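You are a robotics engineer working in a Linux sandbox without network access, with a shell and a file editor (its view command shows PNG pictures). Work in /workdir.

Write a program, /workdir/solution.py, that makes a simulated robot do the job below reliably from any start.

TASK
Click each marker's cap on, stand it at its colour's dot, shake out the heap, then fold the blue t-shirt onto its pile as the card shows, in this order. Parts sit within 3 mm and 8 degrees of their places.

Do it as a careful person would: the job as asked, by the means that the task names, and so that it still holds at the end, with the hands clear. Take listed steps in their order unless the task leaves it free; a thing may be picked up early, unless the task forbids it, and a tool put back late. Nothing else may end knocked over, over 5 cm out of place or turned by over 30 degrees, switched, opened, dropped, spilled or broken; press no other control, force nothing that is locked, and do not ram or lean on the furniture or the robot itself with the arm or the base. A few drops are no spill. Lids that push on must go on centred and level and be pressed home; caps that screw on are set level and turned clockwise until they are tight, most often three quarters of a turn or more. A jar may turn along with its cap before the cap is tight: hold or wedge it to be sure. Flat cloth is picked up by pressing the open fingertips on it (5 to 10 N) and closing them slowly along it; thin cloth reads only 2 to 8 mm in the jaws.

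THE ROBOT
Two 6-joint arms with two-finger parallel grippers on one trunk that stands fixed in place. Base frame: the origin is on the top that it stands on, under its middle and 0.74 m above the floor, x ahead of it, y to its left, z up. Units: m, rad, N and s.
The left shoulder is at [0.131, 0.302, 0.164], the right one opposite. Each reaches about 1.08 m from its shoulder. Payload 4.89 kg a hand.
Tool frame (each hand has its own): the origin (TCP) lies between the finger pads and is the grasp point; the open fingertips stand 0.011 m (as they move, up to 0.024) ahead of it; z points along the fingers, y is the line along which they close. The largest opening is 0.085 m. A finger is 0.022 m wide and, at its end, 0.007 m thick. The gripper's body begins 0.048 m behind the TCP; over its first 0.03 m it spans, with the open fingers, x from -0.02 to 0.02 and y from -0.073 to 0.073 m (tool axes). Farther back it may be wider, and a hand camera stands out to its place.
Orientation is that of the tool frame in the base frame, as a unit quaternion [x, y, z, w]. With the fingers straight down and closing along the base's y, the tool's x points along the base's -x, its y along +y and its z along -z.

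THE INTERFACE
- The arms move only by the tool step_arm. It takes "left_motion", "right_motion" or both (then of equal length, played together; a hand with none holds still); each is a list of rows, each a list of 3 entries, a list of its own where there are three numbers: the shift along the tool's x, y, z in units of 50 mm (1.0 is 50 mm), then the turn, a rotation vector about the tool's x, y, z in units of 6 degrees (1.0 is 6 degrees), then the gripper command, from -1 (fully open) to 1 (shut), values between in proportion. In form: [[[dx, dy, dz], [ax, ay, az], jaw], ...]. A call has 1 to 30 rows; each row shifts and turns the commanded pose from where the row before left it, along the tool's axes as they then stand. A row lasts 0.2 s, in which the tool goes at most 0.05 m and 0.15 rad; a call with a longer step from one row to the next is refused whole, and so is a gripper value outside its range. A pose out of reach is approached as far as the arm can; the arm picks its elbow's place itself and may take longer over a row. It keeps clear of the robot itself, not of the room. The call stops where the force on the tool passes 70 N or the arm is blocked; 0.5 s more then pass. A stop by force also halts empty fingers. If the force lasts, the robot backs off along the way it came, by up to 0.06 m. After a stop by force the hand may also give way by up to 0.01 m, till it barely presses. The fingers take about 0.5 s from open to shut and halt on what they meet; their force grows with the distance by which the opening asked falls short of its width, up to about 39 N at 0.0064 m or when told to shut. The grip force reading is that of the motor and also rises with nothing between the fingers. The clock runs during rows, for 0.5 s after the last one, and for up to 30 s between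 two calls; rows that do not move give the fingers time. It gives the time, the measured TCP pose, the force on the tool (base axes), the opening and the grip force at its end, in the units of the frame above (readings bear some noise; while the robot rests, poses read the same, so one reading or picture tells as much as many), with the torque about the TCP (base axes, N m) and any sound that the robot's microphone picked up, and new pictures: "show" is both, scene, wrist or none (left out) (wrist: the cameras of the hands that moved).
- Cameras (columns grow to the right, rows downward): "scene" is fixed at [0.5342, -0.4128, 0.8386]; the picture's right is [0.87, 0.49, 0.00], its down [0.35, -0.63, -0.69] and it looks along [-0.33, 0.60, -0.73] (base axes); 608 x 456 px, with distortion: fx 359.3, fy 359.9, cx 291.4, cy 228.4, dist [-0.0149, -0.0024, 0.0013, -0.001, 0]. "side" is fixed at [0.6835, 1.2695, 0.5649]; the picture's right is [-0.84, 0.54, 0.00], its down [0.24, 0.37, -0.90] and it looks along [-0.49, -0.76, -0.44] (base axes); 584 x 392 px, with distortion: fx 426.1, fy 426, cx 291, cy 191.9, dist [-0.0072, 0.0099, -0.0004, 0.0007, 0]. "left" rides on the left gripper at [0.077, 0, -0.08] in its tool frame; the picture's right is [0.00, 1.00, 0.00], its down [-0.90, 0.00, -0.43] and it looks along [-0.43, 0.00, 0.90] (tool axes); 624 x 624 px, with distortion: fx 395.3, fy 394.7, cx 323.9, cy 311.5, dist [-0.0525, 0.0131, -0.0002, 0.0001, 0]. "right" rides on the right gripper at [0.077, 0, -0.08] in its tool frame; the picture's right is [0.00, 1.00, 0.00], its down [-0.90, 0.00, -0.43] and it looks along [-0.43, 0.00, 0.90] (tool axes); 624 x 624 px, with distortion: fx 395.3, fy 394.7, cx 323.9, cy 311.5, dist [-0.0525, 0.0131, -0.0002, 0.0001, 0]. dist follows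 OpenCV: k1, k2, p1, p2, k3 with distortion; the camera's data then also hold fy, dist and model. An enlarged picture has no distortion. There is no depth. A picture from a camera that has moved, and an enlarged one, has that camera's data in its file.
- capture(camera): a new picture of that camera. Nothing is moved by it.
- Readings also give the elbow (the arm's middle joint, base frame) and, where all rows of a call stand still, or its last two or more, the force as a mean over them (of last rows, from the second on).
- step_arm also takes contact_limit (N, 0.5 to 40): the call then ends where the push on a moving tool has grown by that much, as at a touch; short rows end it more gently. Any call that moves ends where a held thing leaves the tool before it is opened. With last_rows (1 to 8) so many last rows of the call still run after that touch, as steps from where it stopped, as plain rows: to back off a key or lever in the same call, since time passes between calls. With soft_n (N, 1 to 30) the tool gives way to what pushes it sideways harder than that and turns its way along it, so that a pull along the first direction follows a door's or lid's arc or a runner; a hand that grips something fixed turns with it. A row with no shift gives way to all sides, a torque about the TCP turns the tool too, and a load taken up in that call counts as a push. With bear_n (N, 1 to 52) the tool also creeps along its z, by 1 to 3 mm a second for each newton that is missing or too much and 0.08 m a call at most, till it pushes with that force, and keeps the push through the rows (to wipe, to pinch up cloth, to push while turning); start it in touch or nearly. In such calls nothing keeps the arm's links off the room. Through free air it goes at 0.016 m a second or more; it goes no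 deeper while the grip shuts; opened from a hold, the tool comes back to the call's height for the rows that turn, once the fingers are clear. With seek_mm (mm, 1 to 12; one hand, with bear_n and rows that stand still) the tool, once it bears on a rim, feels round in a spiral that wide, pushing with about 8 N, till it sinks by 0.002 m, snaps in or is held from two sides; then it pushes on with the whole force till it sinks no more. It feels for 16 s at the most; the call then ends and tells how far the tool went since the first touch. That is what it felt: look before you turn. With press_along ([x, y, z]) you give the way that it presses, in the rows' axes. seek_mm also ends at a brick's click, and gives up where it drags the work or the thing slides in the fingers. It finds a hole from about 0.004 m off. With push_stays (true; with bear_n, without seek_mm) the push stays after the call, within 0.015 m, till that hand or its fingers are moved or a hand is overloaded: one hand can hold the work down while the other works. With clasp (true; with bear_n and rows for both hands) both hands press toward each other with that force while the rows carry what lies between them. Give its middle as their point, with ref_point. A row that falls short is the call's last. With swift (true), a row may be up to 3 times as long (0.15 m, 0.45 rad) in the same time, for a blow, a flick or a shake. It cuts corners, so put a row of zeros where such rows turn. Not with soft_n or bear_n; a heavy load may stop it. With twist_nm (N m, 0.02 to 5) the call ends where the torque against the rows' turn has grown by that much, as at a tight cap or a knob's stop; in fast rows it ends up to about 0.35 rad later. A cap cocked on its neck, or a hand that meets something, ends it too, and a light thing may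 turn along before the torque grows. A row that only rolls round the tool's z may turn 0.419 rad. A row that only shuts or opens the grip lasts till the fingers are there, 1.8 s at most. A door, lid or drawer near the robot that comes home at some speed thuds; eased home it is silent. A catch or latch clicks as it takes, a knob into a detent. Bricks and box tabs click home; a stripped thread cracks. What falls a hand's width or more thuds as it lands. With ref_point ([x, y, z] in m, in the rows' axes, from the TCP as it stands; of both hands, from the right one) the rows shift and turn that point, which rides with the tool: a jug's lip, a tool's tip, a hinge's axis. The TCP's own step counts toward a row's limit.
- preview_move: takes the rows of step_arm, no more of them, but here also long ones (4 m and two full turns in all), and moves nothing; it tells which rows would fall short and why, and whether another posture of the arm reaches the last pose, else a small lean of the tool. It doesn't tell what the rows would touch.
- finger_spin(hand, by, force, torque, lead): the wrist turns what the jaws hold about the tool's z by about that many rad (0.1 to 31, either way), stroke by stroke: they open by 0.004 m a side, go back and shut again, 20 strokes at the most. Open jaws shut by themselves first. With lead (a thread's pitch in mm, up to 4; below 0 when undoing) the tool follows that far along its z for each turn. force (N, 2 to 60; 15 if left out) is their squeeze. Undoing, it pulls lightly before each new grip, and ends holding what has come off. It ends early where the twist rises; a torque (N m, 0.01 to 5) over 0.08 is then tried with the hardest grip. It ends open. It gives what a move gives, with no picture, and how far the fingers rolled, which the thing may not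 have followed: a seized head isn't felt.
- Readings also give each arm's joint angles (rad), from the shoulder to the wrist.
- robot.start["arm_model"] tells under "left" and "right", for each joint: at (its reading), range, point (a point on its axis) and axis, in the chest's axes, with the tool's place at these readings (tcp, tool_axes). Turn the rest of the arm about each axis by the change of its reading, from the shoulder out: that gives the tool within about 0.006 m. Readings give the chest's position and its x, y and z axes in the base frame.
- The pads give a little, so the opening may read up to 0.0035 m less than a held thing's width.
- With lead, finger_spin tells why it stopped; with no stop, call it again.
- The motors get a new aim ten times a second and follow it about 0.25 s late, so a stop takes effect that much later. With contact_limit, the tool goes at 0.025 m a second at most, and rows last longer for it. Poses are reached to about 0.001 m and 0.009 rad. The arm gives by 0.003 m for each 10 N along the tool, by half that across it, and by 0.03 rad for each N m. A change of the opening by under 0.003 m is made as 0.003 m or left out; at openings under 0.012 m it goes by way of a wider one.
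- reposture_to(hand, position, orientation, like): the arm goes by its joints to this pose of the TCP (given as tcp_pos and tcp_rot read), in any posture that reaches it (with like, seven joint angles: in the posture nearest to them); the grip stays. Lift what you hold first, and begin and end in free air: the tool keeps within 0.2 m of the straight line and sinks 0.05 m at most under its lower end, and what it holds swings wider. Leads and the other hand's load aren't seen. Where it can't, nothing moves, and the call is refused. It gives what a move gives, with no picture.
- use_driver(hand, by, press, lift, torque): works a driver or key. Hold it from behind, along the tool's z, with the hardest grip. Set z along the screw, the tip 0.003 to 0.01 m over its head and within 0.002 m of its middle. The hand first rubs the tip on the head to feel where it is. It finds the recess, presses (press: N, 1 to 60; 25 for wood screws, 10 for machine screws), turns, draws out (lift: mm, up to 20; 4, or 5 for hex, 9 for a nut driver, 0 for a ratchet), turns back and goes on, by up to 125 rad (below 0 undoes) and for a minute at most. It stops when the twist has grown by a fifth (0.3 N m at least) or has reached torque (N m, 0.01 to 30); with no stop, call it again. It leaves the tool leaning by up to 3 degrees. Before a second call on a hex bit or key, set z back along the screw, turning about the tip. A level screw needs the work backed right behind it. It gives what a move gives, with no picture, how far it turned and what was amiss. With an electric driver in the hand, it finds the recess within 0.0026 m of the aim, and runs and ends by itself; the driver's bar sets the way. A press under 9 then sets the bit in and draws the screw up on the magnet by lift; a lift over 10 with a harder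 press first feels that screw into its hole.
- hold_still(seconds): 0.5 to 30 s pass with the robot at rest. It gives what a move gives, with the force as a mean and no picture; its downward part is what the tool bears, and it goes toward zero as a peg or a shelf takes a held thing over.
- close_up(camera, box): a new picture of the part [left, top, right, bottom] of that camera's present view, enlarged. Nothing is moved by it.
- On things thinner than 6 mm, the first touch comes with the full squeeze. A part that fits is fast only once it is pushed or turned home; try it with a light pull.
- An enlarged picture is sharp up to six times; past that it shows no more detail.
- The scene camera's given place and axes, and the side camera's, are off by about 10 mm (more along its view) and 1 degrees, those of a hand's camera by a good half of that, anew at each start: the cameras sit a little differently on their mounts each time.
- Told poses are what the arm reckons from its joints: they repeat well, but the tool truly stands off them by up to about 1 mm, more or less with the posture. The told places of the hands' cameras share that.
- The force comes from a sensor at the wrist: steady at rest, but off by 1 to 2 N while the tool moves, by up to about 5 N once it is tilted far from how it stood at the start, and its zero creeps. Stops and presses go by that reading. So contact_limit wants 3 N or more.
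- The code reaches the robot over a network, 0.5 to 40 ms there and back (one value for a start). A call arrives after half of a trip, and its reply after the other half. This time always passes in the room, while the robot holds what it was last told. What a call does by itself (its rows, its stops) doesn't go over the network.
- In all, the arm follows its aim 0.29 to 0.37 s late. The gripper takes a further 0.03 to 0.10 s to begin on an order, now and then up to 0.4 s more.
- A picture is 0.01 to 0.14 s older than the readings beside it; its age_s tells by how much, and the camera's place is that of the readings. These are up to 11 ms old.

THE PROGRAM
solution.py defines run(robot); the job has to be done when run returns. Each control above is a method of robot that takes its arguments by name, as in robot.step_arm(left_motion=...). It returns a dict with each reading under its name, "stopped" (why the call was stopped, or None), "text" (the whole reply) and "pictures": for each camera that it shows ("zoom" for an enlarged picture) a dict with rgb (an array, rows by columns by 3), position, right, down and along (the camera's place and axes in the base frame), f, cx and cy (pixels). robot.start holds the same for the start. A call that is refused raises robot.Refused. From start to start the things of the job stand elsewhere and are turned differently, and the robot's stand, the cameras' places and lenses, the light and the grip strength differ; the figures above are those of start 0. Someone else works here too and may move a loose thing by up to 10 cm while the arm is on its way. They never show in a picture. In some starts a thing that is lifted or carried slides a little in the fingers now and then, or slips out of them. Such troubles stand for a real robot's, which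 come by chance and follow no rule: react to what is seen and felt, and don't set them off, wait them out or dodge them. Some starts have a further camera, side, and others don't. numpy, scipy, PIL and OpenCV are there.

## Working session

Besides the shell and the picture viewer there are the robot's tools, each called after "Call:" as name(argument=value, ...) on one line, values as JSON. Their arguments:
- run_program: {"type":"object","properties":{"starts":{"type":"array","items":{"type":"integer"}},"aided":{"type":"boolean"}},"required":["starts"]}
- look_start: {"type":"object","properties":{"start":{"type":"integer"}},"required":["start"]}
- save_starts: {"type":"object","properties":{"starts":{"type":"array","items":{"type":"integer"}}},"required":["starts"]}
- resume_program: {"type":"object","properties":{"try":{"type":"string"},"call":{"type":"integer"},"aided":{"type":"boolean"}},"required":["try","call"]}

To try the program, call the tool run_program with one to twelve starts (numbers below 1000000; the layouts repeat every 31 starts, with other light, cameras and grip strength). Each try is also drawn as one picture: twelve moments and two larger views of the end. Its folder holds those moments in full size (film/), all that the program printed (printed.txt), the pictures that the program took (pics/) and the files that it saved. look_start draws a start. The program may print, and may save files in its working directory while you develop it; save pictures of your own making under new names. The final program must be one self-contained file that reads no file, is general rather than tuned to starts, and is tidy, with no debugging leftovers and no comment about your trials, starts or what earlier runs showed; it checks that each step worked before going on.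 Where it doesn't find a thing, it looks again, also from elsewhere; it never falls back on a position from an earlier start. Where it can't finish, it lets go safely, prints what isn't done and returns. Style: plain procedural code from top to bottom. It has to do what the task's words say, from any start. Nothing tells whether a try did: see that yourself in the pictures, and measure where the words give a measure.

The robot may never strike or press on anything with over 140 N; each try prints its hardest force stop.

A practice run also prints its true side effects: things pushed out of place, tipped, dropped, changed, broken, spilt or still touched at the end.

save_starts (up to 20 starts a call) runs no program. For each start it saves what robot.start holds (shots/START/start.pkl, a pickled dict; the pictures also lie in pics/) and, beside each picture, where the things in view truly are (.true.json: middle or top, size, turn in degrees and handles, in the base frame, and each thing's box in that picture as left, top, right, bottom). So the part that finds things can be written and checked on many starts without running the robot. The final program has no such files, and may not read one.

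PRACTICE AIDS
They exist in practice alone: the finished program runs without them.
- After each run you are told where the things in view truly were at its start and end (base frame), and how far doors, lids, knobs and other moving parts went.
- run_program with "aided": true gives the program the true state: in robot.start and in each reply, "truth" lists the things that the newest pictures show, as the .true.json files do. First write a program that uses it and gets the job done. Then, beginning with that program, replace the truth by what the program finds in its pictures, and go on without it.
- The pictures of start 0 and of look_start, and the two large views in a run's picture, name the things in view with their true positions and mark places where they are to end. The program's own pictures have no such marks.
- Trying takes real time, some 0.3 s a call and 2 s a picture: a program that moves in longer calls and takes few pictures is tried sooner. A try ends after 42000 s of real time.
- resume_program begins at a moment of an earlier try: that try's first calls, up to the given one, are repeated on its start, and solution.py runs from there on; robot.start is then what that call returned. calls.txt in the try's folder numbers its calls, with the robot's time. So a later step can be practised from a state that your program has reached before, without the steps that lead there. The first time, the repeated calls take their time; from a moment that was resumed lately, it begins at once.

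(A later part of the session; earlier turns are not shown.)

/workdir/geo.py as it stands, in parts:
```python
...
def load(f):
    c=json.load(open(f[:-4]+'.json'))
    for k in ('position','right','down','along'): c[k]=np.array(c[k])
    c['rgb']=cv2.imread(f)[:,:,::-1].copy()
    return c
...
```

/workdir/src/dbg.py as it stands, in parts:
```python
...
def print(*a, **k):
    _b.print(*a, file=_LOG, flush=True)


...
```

```bash
cd /workdir && cat src/shirt.py src/b1.py
```

```text
ASIDE = (vec(-0.1, 0.9, 0.3), tool(250, 0), OPEN)
HALF_WIDTH, NECK, GRIP_LINE = 0.101, 0.476, 0.412
PILE, PILE_HALF = vec(0.35, 0.081, 0.05), np.array([0.122, 0.1075])


def inspect(z=0.003):
    """The shirt on the table, seen by both hands' cameras; None if it isn't there."""
    approach({"left": lookout("left", vec(0.31, 0.53, 0) + S["shift"], 0.62, (270, 300, 240, 330), rest()), "right": (*rest(), OPEN)})
    views = [glance("left")]
    approach({"left": ASIDE, "right": lookout("right", vec(0.31, 0.38, 0) + S["shift"], 0.48, (100, 120, 80, 140), ASIDE)})
    views.append(glance("right"))
    keep(S.get("tag", "table"), views)  #D
    return cloth_map(views, z)


def pile_view(z, distance, heading, tilt):
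    middle = at(PILE + S["shift"] + S["pile moved"], z)
    approach({"left": ASIDE, "right": lookout("right", middle, distance, heading + np.array([0, 20, -20, 40]), ASIDE, (tilt, tilt + 10, tilt + 25))})
    return glance("right", False)


def inspect_pile(z):
    """The pile, and what lies on it, from straight above."""
    views = [pile_view(PILE[2], 0.40, 120, 15)]
    keep("pile" if z > 0.05 else "bare", views)  #D
    m = cloth_map(views, z, (-np.inf, boxes()[0, 1, 1] + 0.03))
    if m is None:
        raise Stuck("the pile isn't found")
    return m


def find_pile():
    """The pile's middle, the way in which its collars point and where its print lies."""
    m = inspect_pile(0.047)
    (x, y), _, angle = cv2.minAreaRect((m["points"] * 1000).astype(np.float32))
    S["pile"], S["print"] = vec(x / 1000, y / 1000, (135 + (angle + 45) % 90) * DEG), find_print(m)
    S["pile moved"] = at(S["pile"] - PILE - S["shift"], 0)
    print("pile", S["pile moved"], S["pile"][2] / DEG, _, in_shirt(S["pile"], S["print"]))  #D


def pile_top():
    """A grid of points on the top of the pile, in rows from its folds to its collars."""
    views = [pile_view(0.06, 0.33, heading, tilt) for heading, tilt in [(105, 25), (135, 8), (180, 25)]]
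    keep("stereo", views)  #D
    grid = on_shirt(S["pile"], *np.mgrid[-0.10:0.10:0.001, -0.08:0.08:0.001])
    return grid + relief(views, grid)[..., None] * Z


def ways(lie):
    """The directions up the shirt and to its right."""
    return flat(lie[2]), flat(lie[2] - math.pi / 2)


def on_table(spot):
    return np.minimum(spot, at(S["table"][1] - 0.012, 0))


def edge_at(m, point, way, depth=0.007):
    """The spot so deep inside the shirt's outline on a line through the point, on the side to which the way leads."""
    points = at(point, 0) + np.arange(-0.06, 0.06, 0.001)[:, None] * way
    inside = np.flatnonzero(read(m, "outside", points) < 0)
    return points[inside.max(initial=0)] - depth * way


def corner_at(m, point, way, within):
    """The point of the shirt near this one that lies farthest along a way."""
    near = m["points"][np.linalg.norm(m["points"] - point[:2], axis=1) < within]
    if not len(near):
        raise Stuck("the shirt's corner isn't where it should be")
    return at(near[(near @ way[:2]).argmax()], 0)


def end_hold(m, end):
    """A spot just inside this end of the shirt, and the way out from it."""
    out = unit(end - at(m["points"][np.linalg.norm(m["points"] - end[:2], axis=1) < 0.035].mean(0), 0) + 1e-4 * X)
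    return on_table(end - 0.008 * out), out


def hem_hold(m, lie, side):
    up, out = ways(lie)[0], side * ways(lie)[1]
    return on_table(edge_at(m, corner_at(m, on_shirt(lie, 0, 0.17 * side), out - up, 0.1) + 0.016 * up, out))


def cuff_hold(m, lie, side, u):
    """A spot on the cuff, so far up the shirt, and the way out from it."""
    out = on_shirt((0, 0, lie[2]), -0.575, 0.818 * side)
    return on_table(edge_at(m, on_shirt(lie, u, side * (0.21 + 0.7 * (u - 0.268))), out)), out


def clear_of_shoulder(spots):
    """The shift along the table that brings these spots out from under the left shoulder."""
    return max(0.0, *(0.3 - spot[0] for spot in spots)) * X + 0.05 * Z


def hanging_length():
    """How far the shirt hangs down from the left hand."""
    top = tip_of("left")
    approach({"right": lookout("right", at(top, 0.3), 0.5, (90, 75, 105), None, (80, 70, 60))})
    v = glance("right")
    keep("hang", [v])  #D
    heights, across = np.arange(top[2] - 0.15, 0.03, -0.004), unit(np.cross(top - v["place"], Z))
    grid = at(top, 0) + heights[:, None, None] * Z + np.arange(-0.16, 0.16, 0.004)[:, None] * across
    labels, count = ndimage.label(ndimage.binary_opening(is_blue(warp(v, grid)) & (warp(v, grid, v["hidden"]) == 0), iterations=2))
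    if not count:
        raise Stuck("the shirt doesn't hang from the hand")
    return top[2] - heights[(labels == 1 + np.bincount(labels.ravel())[1:].argmax()).any(1)].min()


def over_the_edge(span, z):
    edge, y = S["table"][1, 0], max(0.24, 0.26 + S["shift"][1])
    return {"right": vec(edge + 0.04, y, z), "left": vec(edge + 0.02, y + span, z)}


def shake_out(spot, out):
    """Shakes the shirt from this spot, takes its lowest corner with the right hand, shakes it between both and draws it onto the table."""
    edge, dy = S["table"][1, 0], max(S["shift"][1], 0)
    tail, way = vec(edge - 0.125, 0.30 + dy, 0), flat(110 * DEG)
    free = spot + (clear_of_shoulder([spot]) if spot[1] < 0.65 else 0.05 * Z)
    approach({"right": (*rest(), OPEN)})
    follow(pinch({"left": [spot, free, at(free, 0.3), at((free + tail) / 2 + 0.07 * X, 0.6), at(tail + 0.07 * way, 0.66)]}, {"left": out}, 0.03))
    S["lifted"] = True
    shake(["left"], 0.10, 3)
    length = hanging_length()
    drawn = min(0.40, length - 0.05)
    follow(plan({"left": [at(tail, length + 0.02), at(tail + 0.10 * way, length - 0.06), at(tail + drawn * way, length + 0.07 - drawn)]}))
    approach({"right": lookout("right", tail + 0.08 * way, 0.35, (90, 110, 70))})
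    views = [glance("right")]
    keep("tail", views)  #D
    m = cloth_map(views, 0.005)
    if m is None:
        raise Stuck("the shirt's lower end isn't seen")
    spot, out = end_hold(m, corner_at(m, vec(1.35, tail[1], 0), -way, 1))
    slack = over_the_edge(length - 0.05, 0.37)
    pinch({"right": [spot, at(spot, 0.22), slack["right"]]}, {"right": out})
    follow(plan({h: [at(tip_of(h), max(0.22, tip_of(h)[2] + 0.05)), slack[h]] for h in HANDS}))
    follow(plan({"right": [slack["right"]], "left": [slack["left"] + 0.2 * Y]}), step=0.005, contact_limit=3)
    span = np.linalg.norm(tip_of("left") - tip_of("right")) - 0.012
    print("length", length, "span", span)  #D
    follow(plan({h: [p] for h, p in over_the_edge(span, 0.37).items()}))
    shake(HANDS, 0.09, 2)
    end = vec(edge - 0.18 + 0.27 * dy, 0.29 + 0.8 * dy, 0)
    rights = [over_the_edge(span, 0.14)["right"], at(end + 0.10 * X, 0.07), at(end, 0.012)]
    follow(plan({"right": rights, "left": [r + span * flat(angle * DEG) for r, angle in zip(rights, (93, 113, 134 + 45 * dy))]}))
    release(0.03, HANDS)


def best_lie():
    """Where the spread shirt fits best between the board, the left arm's foot and the table's edges."""
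    edge = outline([1, -1])[0]

    def space(lie):
        points = on_shirt(lie, *edge.T)
        (x, y), near = S["table"][1] - points[:, :2].max(0), points[:, 1].min() - boxes()[0, 1, 1]
        foot = np.hypot(points[:, 0] - ARM_BASE[0], points[:, 1] + ARM_BASE[1]).min() - 0.075
        return min(foot, (x + 0.035) / 2, (y + 0.07) / 3, near - 0.005, 0.015) - 0.01 * lie[1]

    return max((vec(S["table"][1, 0] - 0.008 - 0.17 * math.sin(angle * DEG), y, angle * DEG) for angle in range(92, 108, 2) for y in np.arange(0.24, 0.42, 0.01)), key=space)


def spread(m, lie, side):
    """Lifts the shirt by the hem corner and the sleeve of this side, shakes it and draws it flat over the table's front edge.
    Taken by its outer side, the shirt is turned over."""
    goal = best_lie()
    up, out = ways(goal)
    (cuff, off_cuff), hem = cuff_hold(m, lie, side, 0.345), hem_hold(m, lie, side)
    front, end = over_the_edge(0, 0.37)["right"], on_shirt(goal, 0.014, -0.16)
    stops = [(front, flat(93 * DEG), 90, 0), (at(front, 0.14), flat(95 * DEG), 90, 0), (at(end + 0.33 * out, 0.10), up, 60, 0),
             (at(end + 0.2 * out, 0.06), up, 25, 0), (at(end + 0.06 * out, 0.035), up, 8, 0.008), (at(end, 0.007), up, 0, 0.015)]
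    tracks, turn = {}, (goal[2] - lie[2]) / DEG
    for hand, spot, far, turned in [("right", hem, 0, turn), ("left", cuff, 1, turn + 70 * (side > 0))]:
        points = [np.r_[p + far * ((0.365 - eased) * along + (0.075 + eased) * (math.sin(slope * DEG) * Z - math.cos(slope * DEG) * out)), turned * min(1, (k + 1) / 3)]
                  for k, (p, along, slope, eased) in enumerate(stops)]
        free = spot + clear_of_shoulder([(hem + cuff) / 2])
        tracks[hand] = [spot, free, at(free + 0.03 * X, 0.22)] + stroked(points, -0.03 * out)
    legs = pinch(tracks, {"right": side * ways(lie)[1], "left": off_cuff})
    follow(legs[:3])
    shake(HANDS, 0.09, 2)
    lay(legs[3:], 0.048)


def smooth(m, lie):
    """Draws hem corners and shoulders that lie short of their places outward, which takes the pleats out."""
    up, right = ways(lie)
    for side in (1, -1):
        hem, seam, shoulder = np.maximum(read(m, "outside", on_shirt(lie, [0, 0.03, 0.455], np.array([0.14, 0.17, 0.115]) * side)), 0)
        shifts = {"right": seam * side * right - hem * up, "left": 1.1 * shoulder * up}
        ends = {"right": on_table(on_shirt(lie, 0.022, 0.01 + 0.128 * side)), "left": on_table(on_shirt(lie, 0.425, 0.115 * side))}
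        if max(hem, seam, shoulder) > 0.008:
            slide({h: (ends[h] - shifts[h], shifts[h], side * right) for h in HANDS})


def find_heap():
    """A spot by which to lift the shirt from the shelf beside the table, and the way out from it."""
    looks = [(vec(x, 0.95, -0.04) + S["shift"], heading) for x, heading in [(0.02, 200), (0.2, 160), (-0.1, 240)]]
    for _ in range(5):
        target, heading = looks.pop(0)
        approach({"left": lookout("left", target, 0.38, (heading, heading + 30, heading - 30), rest()), "right": (*rest(), OPEN)})
        views = [glance("left")]
        keep("heap", views)  #D
        m = cloth_map(views, -0.03, (S["table"][1, 1], np.inf))
        if m and np.linalg.norm(m["points"].mean(0) - target[:2]) < 0.06:
            out = flat(S["dice"].uniform(*V["heap"]) * DEG)
            return at(edge_at(m, at(m["points"].mean(0), 0) + 0.09 * out, out, 0.008), -0.04), out
        looks.insert(0 if m else len(looks), (at(m["points"].mean(0), -0.04) if m else target, heading))
    raise Stuck("the shirt isn't found")


def any_hold(m):
    """A spot by which to lift the shirt, and the way out from it: an end that lies on the table, else its top on the pile, else the heap's edge."""
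    points = m["points"] if m else np.zeros((0, 2))
    clear = np.linalg.norm(points - ARM_BASE[:2] * [1, -1], axis=1) > 0.24
    free = points[clear & (points[:, 1] > boxes()[0, 1, 1] + 0.035) & (points < S["table"][1] - 0.01).all(1)]
    if len(free) * CELL ** 2 > 0.003:
        return end_hold(m, at(free[(free @ flat(S["dice"].normal(295, 25) * DEG)[:2]).argmax()], 0))
    if S.get("lifted"):
        top = pile_top().reshape(-1, 3)
        if np.percentile(top[:, 2], 85) > PILE[2] + 0.008:
            return at(S["dice"].choice(top[top[:, 2] > PILE[2] + 0.008]), PILE[2] + 0.005), Y
    return find_heap()


def fold_side(m, lie, side):
    """Folds this side of the shirt, with its sleeve, onto the back; the inner side comes first. Gives the new map and lie."""
    up, out = ways(lie)[0], side * ways(lie)[1]
    (cuff, off_cuff), tracks = cuff_hold(m, lie, side, 0.33), {}
    for hand, spot, turn, pull, stroke in [("right", hem_hold(m, lie, side), 0, -0.004, -out), ("left", cuff, 70 * side, 0.008, off_cuff - 2 * (off_cuff @ out) * out)]:
        flap = side * in_shirt(lie, spot)[1] - HALF_WIDTH
        arc = [np.r_[spot - across * flap * out + pull * up + (0.007 * across + high * flap) * Z, turn * across / 2] for across, high in [(1, 0.85), (2, 0)]]
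        tracks[hand] = [spot] + stroked(arc, 0.03 * stroke)
    legs = pinch(tracks, {"right": out, "left": off_cuff})
    if not attempt(lay, legs, 0.025):
        release(0.03, HANDS)
    S["tag"] = "one" if side < 0 else "strip"  #D
    m = inspect(0.005)
    if m is None:
        raise Stuck("the shirt isn't on the table")
    lie, misses = refine(m, lie, np.clip(outline([1, -1])[0], [-1, -HALF_WIDTH], [1, HALF_WIDTH if side > 0 else 1]))
    print("check", side, lie, f"{agreement(misses, 0.008):.2f} {agreement(misses, 0.015):.2f} {np.nanmin(misses):.3f} {np.nanmax(misses):.3f}")  #D
    if agreement(misses, 0.015) < 0.8 or np.nanmin(misses) < -0.02:
        raise Stuck("a side's fold isn't straight")
    return m, lie


def look_at_collar(lie):
    """Where the middle of the strip is at the level of its neck, as seen by the hands that hold up its hem."""
    views = sorted((glance(h, False) for h in HANDS), key=lambda v: abs(in_shirt(lie, v["place"])[1]))
    keep("dragged", views)  #D
    m = cloth_map(views, 0.005, (boxes()[0, 1, 1] + 0.005, np.inf))
    seen, miss = find_collar(m, lie) if m else (lie, 1)
    print("collar", in_shirt(lie, on_shirt(seen, NECK, 0)), seen[2] / DEG, miss, TRUTH[0] and in_shirt(lie, TRUTH[0]["neck"]))  #D
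    if miss > 0.004:
        raise Stuck("the collar isn't seen")
    lie = np.r_[on_shirt((*on_shirt(seen, NECK, 0)[:2], lie[2]), -NECK, 0)[:2], lie[2]]
    sides = [in_shirt(lie, edge_at(m, on_shirt(lie, 0.425, s * HALF_WIDTH), s * ways(lie)[1], 0))[1] for s in (-1, 1)]
    print("sides", sides)  #D
    return on_shirt(lie, NECK, np.mean(sides) * (abs(np.ptp(sides) / 2 - HALF_WIDTH) < 0.012))


def fold_hem(m, lie):
    """Draws the strip by its hem corners till its upper half lies across the pile, where both hands reach it, and folds the hem up to the collar.
    It halts on the way to look at the collar against the table. Gives the shirt's lie."""
    (up, out), pile, sides = ways(lie), S["pile"], {"right": -1, "left": 1}
    closing = {h: unit(s * out - up) for h, s in sides.items()}
    spots = {h: corner_at(m, on_shirt(lie, 0, s * HALF_WIDTH), closing[h], 0.06) - 0.012 * closing[h] for h, s in sides.items()}
    skew, across = (spots["left"] - spots["right"]) @ up / 2, {h: in_shirt(lie, spot)[1] for h, spot in spots.items()}

    def lie_at(neck, angle):
        return np.r_[(neck - NECK * flat(angle))[:2], angle]

    def tracks(now, turned, steps):
        return {h: [np.r_[on_shirt(now, u + s * skew * math.cos(2 * yaw * DEG), across[h], z), turned - s * (yaw - steps[0][2])] for u, z, yaw in steps]
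                for h, s in sides.items()}

    halt, top = lie_at(on_shirt(pile, 0, 0.235), pile[2] - 88 * DEG), [(0.14, 0.205, 18), (0.27, 0.235, 45)]
    first = tracks(halt, (halt[2] - lie[2]) / DEG, [(0.35, 0.115, 0), (0.035, 0.12, 0), *top, (0.27, 0.075, 90), (0.27, 0.15, 90), (0.27, 0.075, 90)])
    follow(pinch({h: [spot, at(spot - 0.02 * up, 0.07)] + first[h] for h, spot in spots.items()}, closing, 0.03, 4)[:5], 0.035)
    neck, hem = look_at_collar(halt), on_shirt(halt, 0.035, 0)
    way, reach = unit(neck - hem), np.linalg.norm(neck - hem) + 0.013
    drawn = lie_at(neck - way * (in_shirt(pile, neck)[1] - 0.073) / (way @ ways(pile)[1]), math.atan2(way[1], way[0]))
    if abs(in_shirt(pile, on_shirt(drawn, NECK, 0))[0]) > 0.035:
        raise Stuck("the shirt would miss the pile")
    back = tracks(halt, 0, [*top[::-1], (0.035, 0.12, 0)])
    over = tracks(drawn, (drawn[2] - halt[2]) / DEG, [top[1], *top, (0.37, 0.15, 80), (GRIP_LINE + 0.015, 0.075, 90)])
    farther = np.r_[on_shirt(drawn, NECK - reach, 0) - hem, 0]
    lay(plan({h: stroked(back[h][1:] + [back[h][-1] + farther] + over[h][1:], 0.016 * (ways(drawn)[0] + s * ways(drawn)[1])) for h, s in sides.items()}), 0.03)
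    inspect_pile(0.062)  #D
    print("neck off", TRUTH[0] and np.array(in_shirt(drawn, TRUTH[0]["neck"])) - [NECK, 0], drawn[2] / DEG, reach, skew, across)  #D
    return drawn


def turn_onto_pile(lie):
    """Lifts the folded shirt by hem and shoulders together, turns it and lays it face up on the pile, its collar over the others."""
    up, pile, tracks = ways(lie)[0], S["pile"], {}
    turn, end = (pile[2] - math.pi - lie[2]) / DEG, 0.066
    for hand, w in (("left", 0.078), ("right", -0.078)):
        spot = on_shirt(lie, GRIP_LINE + 0.039, -w, PILE[2] + 0.002)
        turning = np.r_[on_shirt(pile, -0.07, -0.05, 0.30) + w * flat(lie[2] + (90 + turn / 2) * DEG), turn / 2]
        laying = [np.r_[on_shirt(pile, u, w, PILE[2] + z), turn] for u, z in [(-0.133, 0.24), (-0.133, 0.188), (-0.075, 0.16), (0.005, 0.098), (end, 0.021)]]
        tracks[hand] = [spot, at(spot - 0.11 * up, 0.17), at(spot - 0.16 * up, 0.29), turning] + stroked(laying, 0.068 * ways(pile)[0] - 0.008 * Z)
    FILM.update(HANDS)  #D
    legs = pinch(tracks, {h: up for h in HANDS}, 0.078, 8)
    follow(legs[:4], 0.035)
    truth("hang")  #D
    lay(legs[4:], 0.025)
    FILM.clear()  #D


def pat_down(spot):
    """Presses a bulge on the pile flat."""
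    hover, down = plan({"right": [spot + 0.05 * Z, at(spot, PILE[2] + 0.006)]}, {"right": ways(S["pile"])[0]})
    approach({"right": (*hover[0]["right"], 0.025)})
    press(down[-1], 0.025, 8)
    release(0.025, ["right"])


def check_pile(bulge):
    """Pats bulges down, and makes sure that the shirt covers the pile squarely and smoothly, with its print and collar on top."""
    inspect_pile(0.062)  #D
    for pats in (2, 1, 0):
        top = pile_top()
        heights, level = top[..., 2], np.median(top[..., 2])
        print("heights", level, heights.max(), np.unravel_index(heights.argmax(), heights.shape), "low", np.percentile(heights[:-25], 3), "collar", heights[-20:, 50:-50].mean())  #D
        if heights.max() - level < 0.014 or not pats:
            break
        pat_down(top[heights == heights.max()][0])
    m = inspect_pile(0.062)
    shown, beyond = find_print(m), (np.abs(in_shirt(S["pile"], m["points"])).max(1) - PILE_HALF).max()
    u, w = in_shirt(S["pile"], m["points"])  #D
    print("on pile", np.array([u.min(), u.max(), w.min(), w.max()]), shown is not None and shown - S["print"])  #D
    oblique()  #D
    if shown is None or np.abs(shown - S["print"]).max() > 0.028 or heights[-20:, 50:-50].mean() > level:
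        raise Stuck("the shirt's front and collar don't show as they should")
    if beyond > 0.018 or np.percentile(heights[:-25], 3) < PILE[2] or heights.max() - level > bulge:
        raise Stuck("the shirt doesn't lie neatly on the pile")


def put_shirt_down():
    """Drapes a shirt that is still in hand on the free part of the table."""
    hand, *others = [h for h in HANDS if S["jaw"][h] == 1 and opening(h) > LAYER / 2 and tip_of(h)[2] > 0.02] or [None]
    release(0.03, [h for h in HANDS if h != hand])
    if hand:
        middle = vec(S["table"][1, 0] - 0.15, 0.34 + max(S["shift"][1], 0), 0)
        attempt(approach, {"right": (*rest(), OPEN)} if hand == "left" else {"left": ASIDE})
        end = middle + (0.3 if hand == "left" else 0.03) * flat(105 * DEG)
        follow(plan({hand: [at(tip_of(hand), max(tip_of(hand)[2], 0.3)), at(middle, 0.58), at((middle + end) / 2, 0.25), at(end, 0.06)]}))


def next_step(m, done):
    """What the shirt needs next, from how it lies and from the steps that were done last, and what that step has to know."""
    if m:
        edge, out = outline([1, -1])
        lie, misses = match(m, edge, out)
        lying = ~np.isnan(misses) & (on_shirt(lie, *edge.T)[:, :2] < S["table"][1] + 0.015).all(1)
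        flatness = (np.abs(misses[lying]) < 0.01).sum() / max(lying.sum(), 100) * (find_print(m) is None and abs(lie[2] / DEG - 100) < 15)
        since = len(list(itertools.takewhile((smooth, fold).__contains__, done[::-1])))
        print("open", lie, best_lie(), f"{flatness:.2f} print {9.0 * (find_print(m) is not None)}", *[f"| {s} {l[2] / DEG:.0f} {agreement(e, 0.008):.2f}" for s in (1, -1) for l, e in [match(m, *side_piece(s))]])  #D
        if since < 3 and flatness > 0.87 - 0.02 * since:
            return fold, m, lie
        if since < 2 and flatness > 0.4 and misses[lying].max() < 0.07:
            return smooth, m, lie
        for side in (1, -1) * (list(itertools.takewhile(shake_out.__ne__, done[::-1])).count(spread) < 5):
            lie, misses = match(m, *side_piece(side))
            if agreement(misses, 0.008) > 0.675 - 0.075 * side and abs(lie[2] / DEG - 100) < 35:
                return spread, m, lie, side
    return shake_out, *any_hold(m)


def fold(m, lie):
    for side in (-1, 1):
        m, lie = fold_side(m, lie, side)
    find_pile()
    turn_onto_pile(fold_hem(m, lie))
    check_pile(V["bulge"])


def fold_shirt():
    find_pile()
    done, began = [], S["last"]["time"]
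    for look in range(80):
        try:
            step, *facts = next_step(look and inspect(), done)
            done.append(step)
            S["tag"] = {shake_out: "diag", spread: "flat", smooth: "flatter", fold: "x"}[step]  #D
            step(*facts)
            if step is fold:
                return
        except Stuck as e:
            import traceback  #D
            print("STUCK", e, [f.name for f in traceback.extract_tb(e.__traceback__)])  #D
            S["tag"] = "stuck"  #D
            attempt(put_shirt_down)
            attempt(release, 0.04, HANDS)
        if S["last"]["time"] > began + V["time"]:
            break
    raise Stuck("the shirt isn't folded")


def run(robot):
    global V
    begin(robot)
    V = {"slide": (4, 7)[START % 2], "heap": (188, 197), "bulge": 0.05, "time": 290}
    if START in (1, 6):
        V["heap"] = (60 * START, 60 * START + 1)
    S["dice"] = np.random.default_rng(START)
    def job():
        quick_setup()
        pretend_slid()
        try:
            fold_shirt()
        except Stuck:
            inspect()
    guarded(job)
```

View /workdir/start0/pics/000_scene.png

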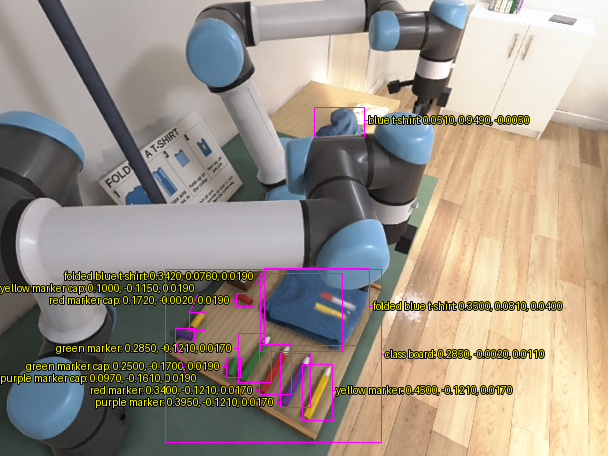

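View /workdir/start0/pics/000_right.png

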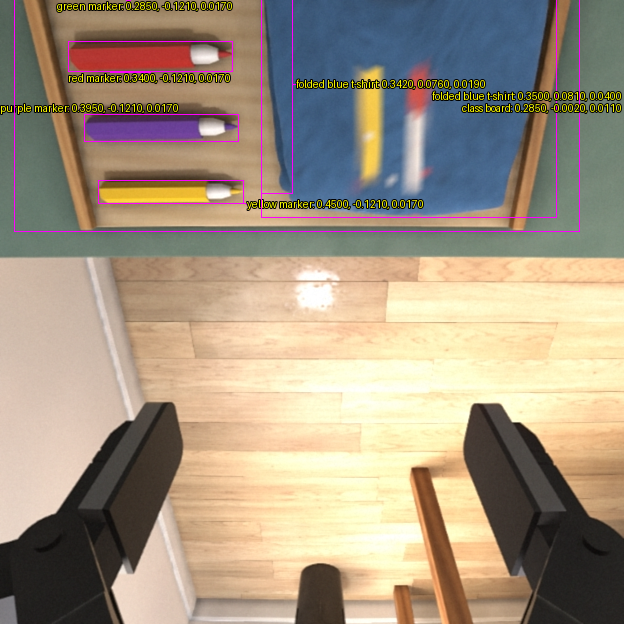

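```bash
cd /workdir && ls shots | tr '\n' ' '; cat drym.py; cat fake.py; cat lg2.py; cat lg.sh; cat all.py; ls runs | cut -d_ -f1 | sort -u | tr '\n' ' '; df -h . | tail -1
```

```text
0 1 10 11 12 13 14 15 16 17 18 19 2 20 21 22 23 24 25 26 27 28 29 3 30 4 5 6 7 8 9 import sys, os, numpy as np, traceback, time, math
from fake import Fake
np.set_printoptions(precision=3,suppress=True,linewidth=200)
def patch(G,f,seed):
    S=G['S']; T={t['name']:t for t in f.start['truth']}; rng=np.random.default_rng(seed)
    sh=np.round((np.array(T["red marker"]["centre"]) - [0.34, -0.121, 0.017]) / 0.05) * 0.05
    def setup():
        S['shift']=sh; S['table']=np.array([[-0.33, -0.63], [0.52, 0.80]]) + sh[:2]
        S['dots']={c:np.array([0.1475,0.048+0.04*k,0.049])+sh for k,c in enumerate(G['COLOURS'])}
        G['park']('left'); G['park']('right')
        for k,c in enumerate(G['COLOURS']):
            S['rods'][c,'marker']=dict(colour=c,kind='marker',length=0.1,level=True,miss=0,centre=np.array(T[c+' marker']['centre'])-[0,0.016,0],axis=G['Y'].copy())
            t=T.get(c+' marker cap')
            a=-G['Z'] if t['tilt']==0 else G['flat'](rng.uniform(0,6.28))
            S['rods'][c,'cap']=dict(colour=c,kind='cap',length=0.042,miss=0,level=t['tilt'] in (0,90,91),centre=np.array(t['centre']),axis=a)
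    G['set_up_cameras']=setup
    G['find_rods']=lambda views: dict(S['rods'])
    G['refit']=lambda v,rod: rod
    G['mouth_side']=lambda v,h,cap: (1 if cap['axis'][2]>0.3 else -1) if abs(cap['axis'][2])>0.3 and False else rng.choice([1,-1])
if __name__=='__main__':
  for n in sys.argv[1:]:
    os.environ['START']=n
    G={}
    exec(open('solution.py').read(),G)
    f=Fake(int(n)%31,G); patch(G,f,int(n))
    print('!! start',n); t=time.time()
    try: G['run'](f)
    except Exception as e: print('!!',repr(e),[l.split('line')[1] for l in traceback.format_exc().splitlines() if 'File' in l][1:])
    print('!! time',f.r['time'],round(time.time()-t))
import pickle, json, glob, numpy as np, math
from scipy.spatial.transform import Rotation as Rot
class Fake:
    """kinematic dry run"""
    class Refused(Exception): pass
    def __init__(s,n=0,G=None):
        s.start=pickle.load(open(f'shots/{n}/start.pkl','rb')); s.G=G
        T={}
        for f in glob.glob(f'shots/{n}/pics/*.true.json'):
            for t in json.load(open(f))['things']: T[t['name']+str(t['centre'])]=t
        s.start['truth']=list(T.values())
        s.r=dict(s.start); s.n=0; s.hook=None; s.thick=0.0188
    def step_arm(s,left_motion=None,right_motion=None,swift=False,**kw):
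        r=dict(s.r); s.n+=1; G=s.G
        M={h:m for h,m in (('left',left_motion),('right',right_motion)) if m}
        n=len(list(M.values())[0]); assert n<=30 and all(len(m)==n for m in M.values())
        P={h:np.array(r[h+'_tcp_pos'],float) for h in ('left','right')}; R={h:Rot.from_quat(r[h+'_tcp_rot']).as_matrix() for h in P}
        worst={}
        if kw.get('contact_limit')==3 and len(M)==2: n=min(n,14)
        for k in range(n):
            for h in M:
                d,a,j=M[h][k]; m=3 if swift else 1
                assert np.linalg.norm(d)<=1.0001*m,(d,)
                assert np.linalg.norm(a)*math.radians(6)<=0.1501*m or (abs(a[0])+abs(a[1])<1e-6 and abs(a[2])*math.radians(6)<0.419),(a,)
                old=G['arm'](h,P[h],R[h])[0]
                P[h]=P[h]+R[h]@np.array(d)*0.05; R[h]=R[h]@Rot.from_rotvec(np.array(a)*math.radians(6)).as_matrix()
                if abs(G['arm'](h,P[h],R[h])[0]-old)>1: print('!! roll wrap',s.n,h,k)
                r[h+'_gripper_width']=max(s.thick,(1-j)/2*0.085)
            for h in M:
                o=G['OTHER'][h]
                for key,v in dict(gaps=G['gaps'](*G['arm'](h,P[h],R[h])[1:]),other=G['apart'](G['arm'](h,P[h],R[h])[2],G['arm'](o,P[o],R[o])[2])).items():
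                    if v<worst.get((h,key),(0.004,))[0]: worst[(h,key)]=(round(float(v),3),k)
        for h in M:
            r[h+'_tcp_pos']=P[h].round(4).tolist(); r[h+'_tcp_rot']=Rot.from_matrix(R[h]).as_quat().tolist()
        if worst: print(f'!! call {s.n} ({n} rows) close',worst,{h:P[h].round(2).tolist() for h in M})
        r['time']=round(r['time']+0.2*n+0.5,1); r['stopped']='touch' if kw.get('contact_limit')==3 and len(M)==2 else None; r['text']='click'; s.r=r
        return r
    def hold_still(s,seconds):
        s.r=dict(s.r); s.r['time']+=seconds; return s.r
    def capture(s,camera):
        camera=camera
        return dict(pictures={camera:s.start["pictures"]["left"]},truth=s.start['truth'],stopped=None)
    def close_up(s,camera,box):
        return dict(pictures={'zoom':s.start['pictures'][camera]},stopped=None)
import glob,re,sys
for r in sys.argv[1:]:
  for d in sorted(glob.glob(f'runs/{r}*')):
    out=[]
    for l in open(d+'/log.txt').read().splitlines():
        if l.startswith('   truth'): continue
        if m:=re.match(r'open \[.*?([\d.]+)\s*\] .*\] ([\d.]+) print ([\d.]+) \| 1 (-?\d+) ([\d.]+) \| -1 (-?\d+) ([\d.]+)',l): out.append(f"\n  <{m[2]}{'u' if float(m[3])>4 else 'd'} {m[4]}:{m[5]} {m[6]}:{m[7]}>")
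        elif m:=re.match(r'\[pinch (.*) cost (\d+)\] t=([\d.]+).*w([\d.]+) \|.*w([\d.]+)',l): out.append('P'+','.join(f"{h}{int(float(t))}={float(m[4 if h=='l' else 5])*1e4:.0f}" for h,t in re.findall(r'([lr])\[\s*\S+\s+(\S+?)\]',m[1]))+f"@{float(m[3]):.0f}")
        elif m:=re.match(r'\[slide (.*)\] t=',l): out.append('S'+','.join(f"{(float(a)**2+float(b)**2)**.5*1e3:.0f}" for a,b in re.findall(r'\] \[\s*(\S+)\s+(\S+?)\s*\]',m[1])))
        elif m:=re.match(r'length ([\d.]+) span ([\d.]+)',l): out.append(f"L{float(m[1]):.2f}/{float(m[2]):.2f}")
        elif m:=re.match(r'check (-?1) .*\] (.*)',l): out.append(f"chk[{m[2]}]")
        elif m:=re.match(r'neck off (\[.*?\])',l): out.append("neck"+m[1])
        elif m:=re.match(r'heights (\S+) (\S+) .*?\((\d+)\).*?\((\d+)\)\) low (\S+) collar (\S+)',l): out.append("H"+"/".join(f"{float(m[k])*1e3:.0f}" for k in (1,2,5,6))+f"({m[3]},{m[4]})")
        elif re.match('STUCK|CRASH|failed|on pile|Trace',l): out.append('!'+re.sub(r"'|fold_shirt', |; the commanded pose is now the measured one|a move was stopped: ","",l)[:150]+'!')
    print('==',d[5:],' '.join(out))
#!/bin/bash
# usage lg.sh RUN [pattern]
pat=${2:-'STUCK|CRASH|leant|^open|^check|^\[pinch|neck off|on pile'}
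for d in runs/$1*; do echo "== $d"; grep -v "^   truth" $d/log.txt | grep -E "$pat" | sed -E 's/ wall=[0-9]+//; s/F\[[^]]*\] //g' | cut -c1-${W:-170}; done
"""all.py run...: per run one row: top views of the kept stages, the pile view and the oblique view"""
from tsee import *
import os
n=310; rows=[]; only=os.environ.get('ONLY','')
for r in sys.argv[1:]:
  for dr in sorted(glob.glob(f'runs/{r}*')):
    ims=[]
    for f in sorted(glob.glob(dr+'/v*.pkl')):
        tag=os.path.basename(f)[4:-4]
        if (only and not any(o in tag for o in only.split(','))) or (not only and tag in ('dragged','hang','heap','tail')): continue
        d=pickle.load(open(f,'rb')); setup(d); t=d['truth'] or {}; pile='pile' in tag; size=''
        if pile: c,half,z=np.array([0.35,0.081])+d['shift'][:2],0.17,0.07
        else:
            m=cloth_map(d['views'][::-1],0.005)
            if m is None: continue
            c=(m['points'].min(0)+m['points'].max(0))/2; half=max(np.ptp(m['points'],axis=0).max()/2+0.02,0.16); z=0.005
            rr=cv2.minAreaRect((m['points']*1000).astype(np.float32)); size=f" {min(rr[1]):.0f}x{max(rr[1]):.0f}"
        g=np.dstack([*np.meshgrid(c[0]+np.linspace(-half,half,n),c[1]+np.linspace(-half,half,n),indexing='ij'),np.full((n,n),z)])
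        im=np.zeros((n,n,3),np.uint8)
        for v in d['views'][::-1 if pile else 1]:
            ok=warp(v,g,255-255*v['hidden']*(not pile))==255; im[ok]=warp(v,g)[ok]
        im=np.ascontiguousarray(im[:,:,::-1]); px=lambda p: tuple(int(x) for x in (((np.array(p[:2])-c)/half/2+0.5)*n)[::-1])
        if pile: cv2.rectangle(im,px(c-[0.122,0.1075]),px(c+[0.122,0.1075]),(0,255,255),1)
        for p in t.get('own_corners',[])[:2]+[t.get('neck',c)]: cv2.circle(im,px(p),2,(0,0,255),-1)
        for k,s in enumerate([f[5:-4].replace('start',''),f"top {t.get('top_z')} open {t.get('lies_open')}{size}"]): cv2.putText(im,s,(3,12+13*k),0,0.4,(0,255,255),1)
        ims.append(im)
    if os.path.exists(dr+'/oblique.png') and (not only or 'pile' in only): ims.append(cv2.resize(cv2.imread(dr+'/oblique.png')[60:420,140:500],(n,n),interpolation=cv2.INTER_AREA))
    rows.append(ims)
W=int(os.environ.get('W',0)) or min(max(len(r) for r in rows),6)
blank=np.zeros((n,n,3),np.uint8)
flat_=sum(rows,[]) if os.environ.get('W') else sum([r+[blank]*(-len(r)%W) for r in rows],[])
flat_+=[blank]*(-len(flat_)%W)
cv2.imwrite('tmp/a.png',np.vstack([np.hstack(flat_[i:i+W]) for i in range(0,len(flat_),W)]))
004 005 006 007 008 009 010 011 012 013 014 015 016 017 018 019 020 021 022 023 024 025 026 027 028 029 030 031 032 033 034 035 036 037 038 039 040 041 042 043 044 045 046 047 048 049 050 051 052 053 054 055 056 057 058 059 060 061 062 063 064 065 066 067 068 069 070 /dev/vda        252G  4.2G   77G   6% /
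```

```bash
cd /workdir && cat > t30.py <<'E'
import json,glob,numpy as np
np.set_printoptions(precision=3,suppress=True)
for n in range(31):
    T={}
    for f in glob.glob(f'shots/{n}/pics/*.true.json'):
        for t in json.load(open(f))['things']: T[t['name']]=t
    sh=np.array(T['class board']['centre'][:2])-[0.285,-0.002] if 'class board' in T else None
    out=[]
    for c in ('red','yellow','green','purple'):
        t=T.get(c+' marker cap')
        out.append(f"{c[0]} {t['centre']} t{t.get('tilt')}" if t else c[0]+' ?')
    print(n,sh,*out,sep=' | ')
print(T['red marker cap'],T['red marker'],list(T))
E
python t30.py; ls runs/01[0-9]* -d; ls runs/014_start56 runs/014_start56/pics | head -50
```

```text
0 | [0. 0.] | r [0.172, -0.002, 0.019] t90 | y [0.1, -0.115, 0.019] t90 | g [0.25, -0.17, 0.019] t90 | p [0.097, -0.161, 0.019] t90
1 | [0. 0.] | r [0.175, -0.004, 0.018] t90 | y [0.137, -0.036, 0.018] t90 | g [0.228, -0.165, 0.019] t90 | p [0.03, -0.103, 0.01] t90
2 | [0.05 0.05] | r [0.225, 0.04, 0.019] t90 | y [0.143, 0.018, 0.019] t90 | g [0.289, -0.096, 0.019] t90 | p [0.189, -0.084, 0.019] t90
3 | [0.05 0.05] | r [0.29, -0.063, 0.019] t90 | y [0.179, 0.037, 0.019] t90 | g [0.26, -0.102, 0.03] t0 | p [0.242, -0.14, 0.019] t90
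4 | [0.  0.1] | r [0.179, -0.015, 0.019] t90 | y [0.12, 0.053, 0.019] t90 | g [0.21, -0.052, 0.03] t0 | p [0.109, -0.055, 0.019] t90
5 | [0. 0.] | r [0.214, -0.112, 0.019] t90 | y [0.1, -0.055, 0.019] t90 | g [0.235, -0.148, 0.019] t90 | p [0.121, -0.235, 0.01] t90
6 | [0. 0.] | r [0.172, -0.115, 0.019] t90 | y [0.103, -0.028, 0.019] t90 | g [0.187, -0.184, 0.019] t90 | p [0.15, -0.177, 0.019] t90
7 | [0. 0.] | r [0.171, -0.009, 0.019] t90 | y [0.152, -0.053, 0.019] t90 | g [0.177, -0.137, 0.019] t90 | p [0.119, -0.176, 0.019] t90
8 | [0.  0.1] | r [0.195, -0.006, 0.019] t90 | y [0.107, 0.014, 0.019] t90 | g [0.231, -0.048, 0.019] t90 | p [0.062, -0.045, 0.01] t90
9 | [0.  0.1] | r [0.183, -0.016, 0.018] t90 | y [0.026, 0.076, 0.01] t90 | g [0.237, -0.048, 0.018] t90 | p [0.092, -0.055, 0.018] t91
10 | [0.  0.1] | r [0.18, -0.014, 0.019] t90 | y [0.118, 0.01, 0.019] t90 | g [0.236, -0.082, 0.019] t90 | p [0.155, -0.065, 0.019] t90
11 | [0.  0.1] | r [0.16, 0.089, 0.019] t90 | y [0.11, 0.078, 0.019] t90 | g [0.247, -0.061, 0.019] t90 | p [0.09, -0.077, 0.019] t90
12 | [0.05 0.05] | r [0.266, -0.06, 0.018] t90 | y [0.174, -0.004, 0.019] t90 | g [0.227, -0.075, 0.018] t90 | p [0.145, -0.116, 0.018] t90
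13 | [ 0.  -0.1] | r [0.249, -0.187, 0.019] t90 | y [0.175, -0.146, 0.019] t90 | g [0.239, -0.285, 0.019] t90 | p [0.166, -0.249, 0.019] t90
14 | [ 0.  -0.1] | r [0.21, -0.182, 0.03] t0 | y [0.149, -0.137, 0.019] t90 | g [0.192, -0.266, 0.019] t90 | p [0.176, -0.231, 0.019] t90
15 | [0. 0.] | r [0.228, -0.109, 0.018] t90 | y [0.054, -0.105, 0.009] t90 | g [0.216, -0.193, 0.019] t90 | p [0.121, -0.236, 0.01] t90
16 | [0. 0.] | r [0.179, -0.07, 0.019] t90 | y [0.14, -0.082, 0.03] t0 | g [0.229, -0.127, 0.019] t90 | p [0.123, -0.235, 0.01] t90
17 | [0. 0.] | r [0.236, -0.107, 0.019] t90 | y [0.155, -0.046, 0.019] t90 | g [0.183, -0.189, 0.019] t90 | p [0.146, -0.174, 0.019] t90
18 | [0. 0.] | r [0.21, -0.082, 0.03] t0 | y [0.166, -0.029, 0.019] t90 | g [0.228, -0.137, 0.019] t90 | p [0.028, -0.169, 0.01] t90
19 | [0.  0.1] | r [0.187, 0.008, 0.018] t90 | y [0.1, 0.012, 0.018] t90 | g [0.213, -0.083, 0.019] t90 | p [0.132, -0.085, 0.018] t90
20 | [0. 0.] | r [0.181, -0.095, 0.019] t90 | y [0.156, -0.013, 0.019] t90 | g [0.23, -0.165, 0.019] t90 | p [0.164, -0.143, 0.019] t90
21 | [ 0.  -0.1] | r [0.192, -0.212, 0.019] t90 | y [0.101, -0.113, 0.019] t90 | g [0.193, -0.274, 0.019] t90 | p [0.079, -0.29, 0.017] t115
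22 | [0.  0.1] | r [0.25, 0.001, 0.019] t90 | y [0.176, 0.099, 0.019] t90 | g [0.21, -0.052, 0.03] t0 | p [0.112, -0.061, 0.019] t90
23 | [0.  0.1] | r [0.206, -0.005, 0.019] t90 | y [0.112, 0.04, 0.019] t90 | g [0.139, -0.09, 0.019] t90 | p [0.093, -0.131, 0.009] t90
24 | [0.05 0.05] | r [0.279, -0.061, 0.019] t90 | y [0.156, -0.058, 0.019] t90 | g [0.274, -0.128, 0.019] t90 | p [0.215, -0.117, 0.019] t90
25 | [ 0.  -0.1] | r [0.175, -0.143, 0.019] t90 | y [0.111, -0.16, 0.019] t90 | g [0.244, -0.24, 0.019] t90 | p [0.155, -0.34, 0.009] t90
26 | [0.  0.1] | r [0.173, 0.02, 0.019] t90 | y [0.095, 0.064, 0.019] t90 | g [0.159, -0.062, 0.019] t90 | p [0.107, -0.135, 0.01] t90
27 | [0.  0.1] | r [0.161, 0.058, 0.019] t90 | y [0.104, 0.095, 0.019] t90 | g [0.197, -0.048, 0.019] t90 | p [0.112, -0.056, 0.019] t90
28 | [0. 0.] | r [0.202, -0.114, 0.019] t90 | y [0.131, 0.001, 0.019] t90 | g [0.163, -0.19, 0.019] t90 | p [0.078, -0.131, 0.016] t69
29 | [ 0.   -0.05] | r [0.21, -0.132, 0.03] t0 | y [0.147, -0.161, 0.019] t90 | g [0.245, -0.192, 0.019] t90 | p [0.167, -0.244, 0.019] t90
30 | [0. 0.] | r [0.246, -0.086, 0.019] t90 | y [0.13, -0.084, 0.019] t90 | g [0.228, -0.181, 0.019] t90 | p [0.19, -0.188, 0.019] t90
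{'name': 'red marker cap', 'centre': [0.246, -0.086, 0.019], 'size': [0.019, 0.019, 0.042], 'yaw': 171.0, 'tilt': 90, 'foot_top_z': [0.009, 0.028]} {'name': 'red marker', 'centre': [0.34, -0.121, 0.017], 'size': [0.016, 0.019, 0.132], 'yaw': 105.0, 'tilt': 90, 'foot_top_z': [0.009, 0.025]} ['red marker', 'yellow marker', 'green marker', 'purple marker', 'red marker cap', 'yellow marker cap', 'green marker cap', 'purple marker cap', 'blue t-shirt', 'folded blue t-shirt', 'class board', 'marker block']
runs/010_start7
runs/010_start8
runs/011_start7
runs/011_start8
runs/012_start7
runs/012_start8
runs/013_start31
runs/013_start32
runs/013_start33
runs/013_start34
runs/013_start35
runs/013_start39
runs/013_start44
runs/013_start45
runs/014_start32
runs/014_start39
runs/014_start40
runs/014_start49
runs/014_start52
runs/014_start56
runs/015_start31
runs/015_start32
runs/015_start33
runs/015_start34
runs/015_start35
runs/015_start39
runs/015_start44
runs/015_start45
runs/016_start31
runs/016_start32
runs/017_start33
runs/018_start33
runs/019_start33
runs/014_start56:
calls.txt
film.png
log.txt
printed.txt
solution.pyls: cannot access 'runs/014_start56/pics': No such file or directory
```

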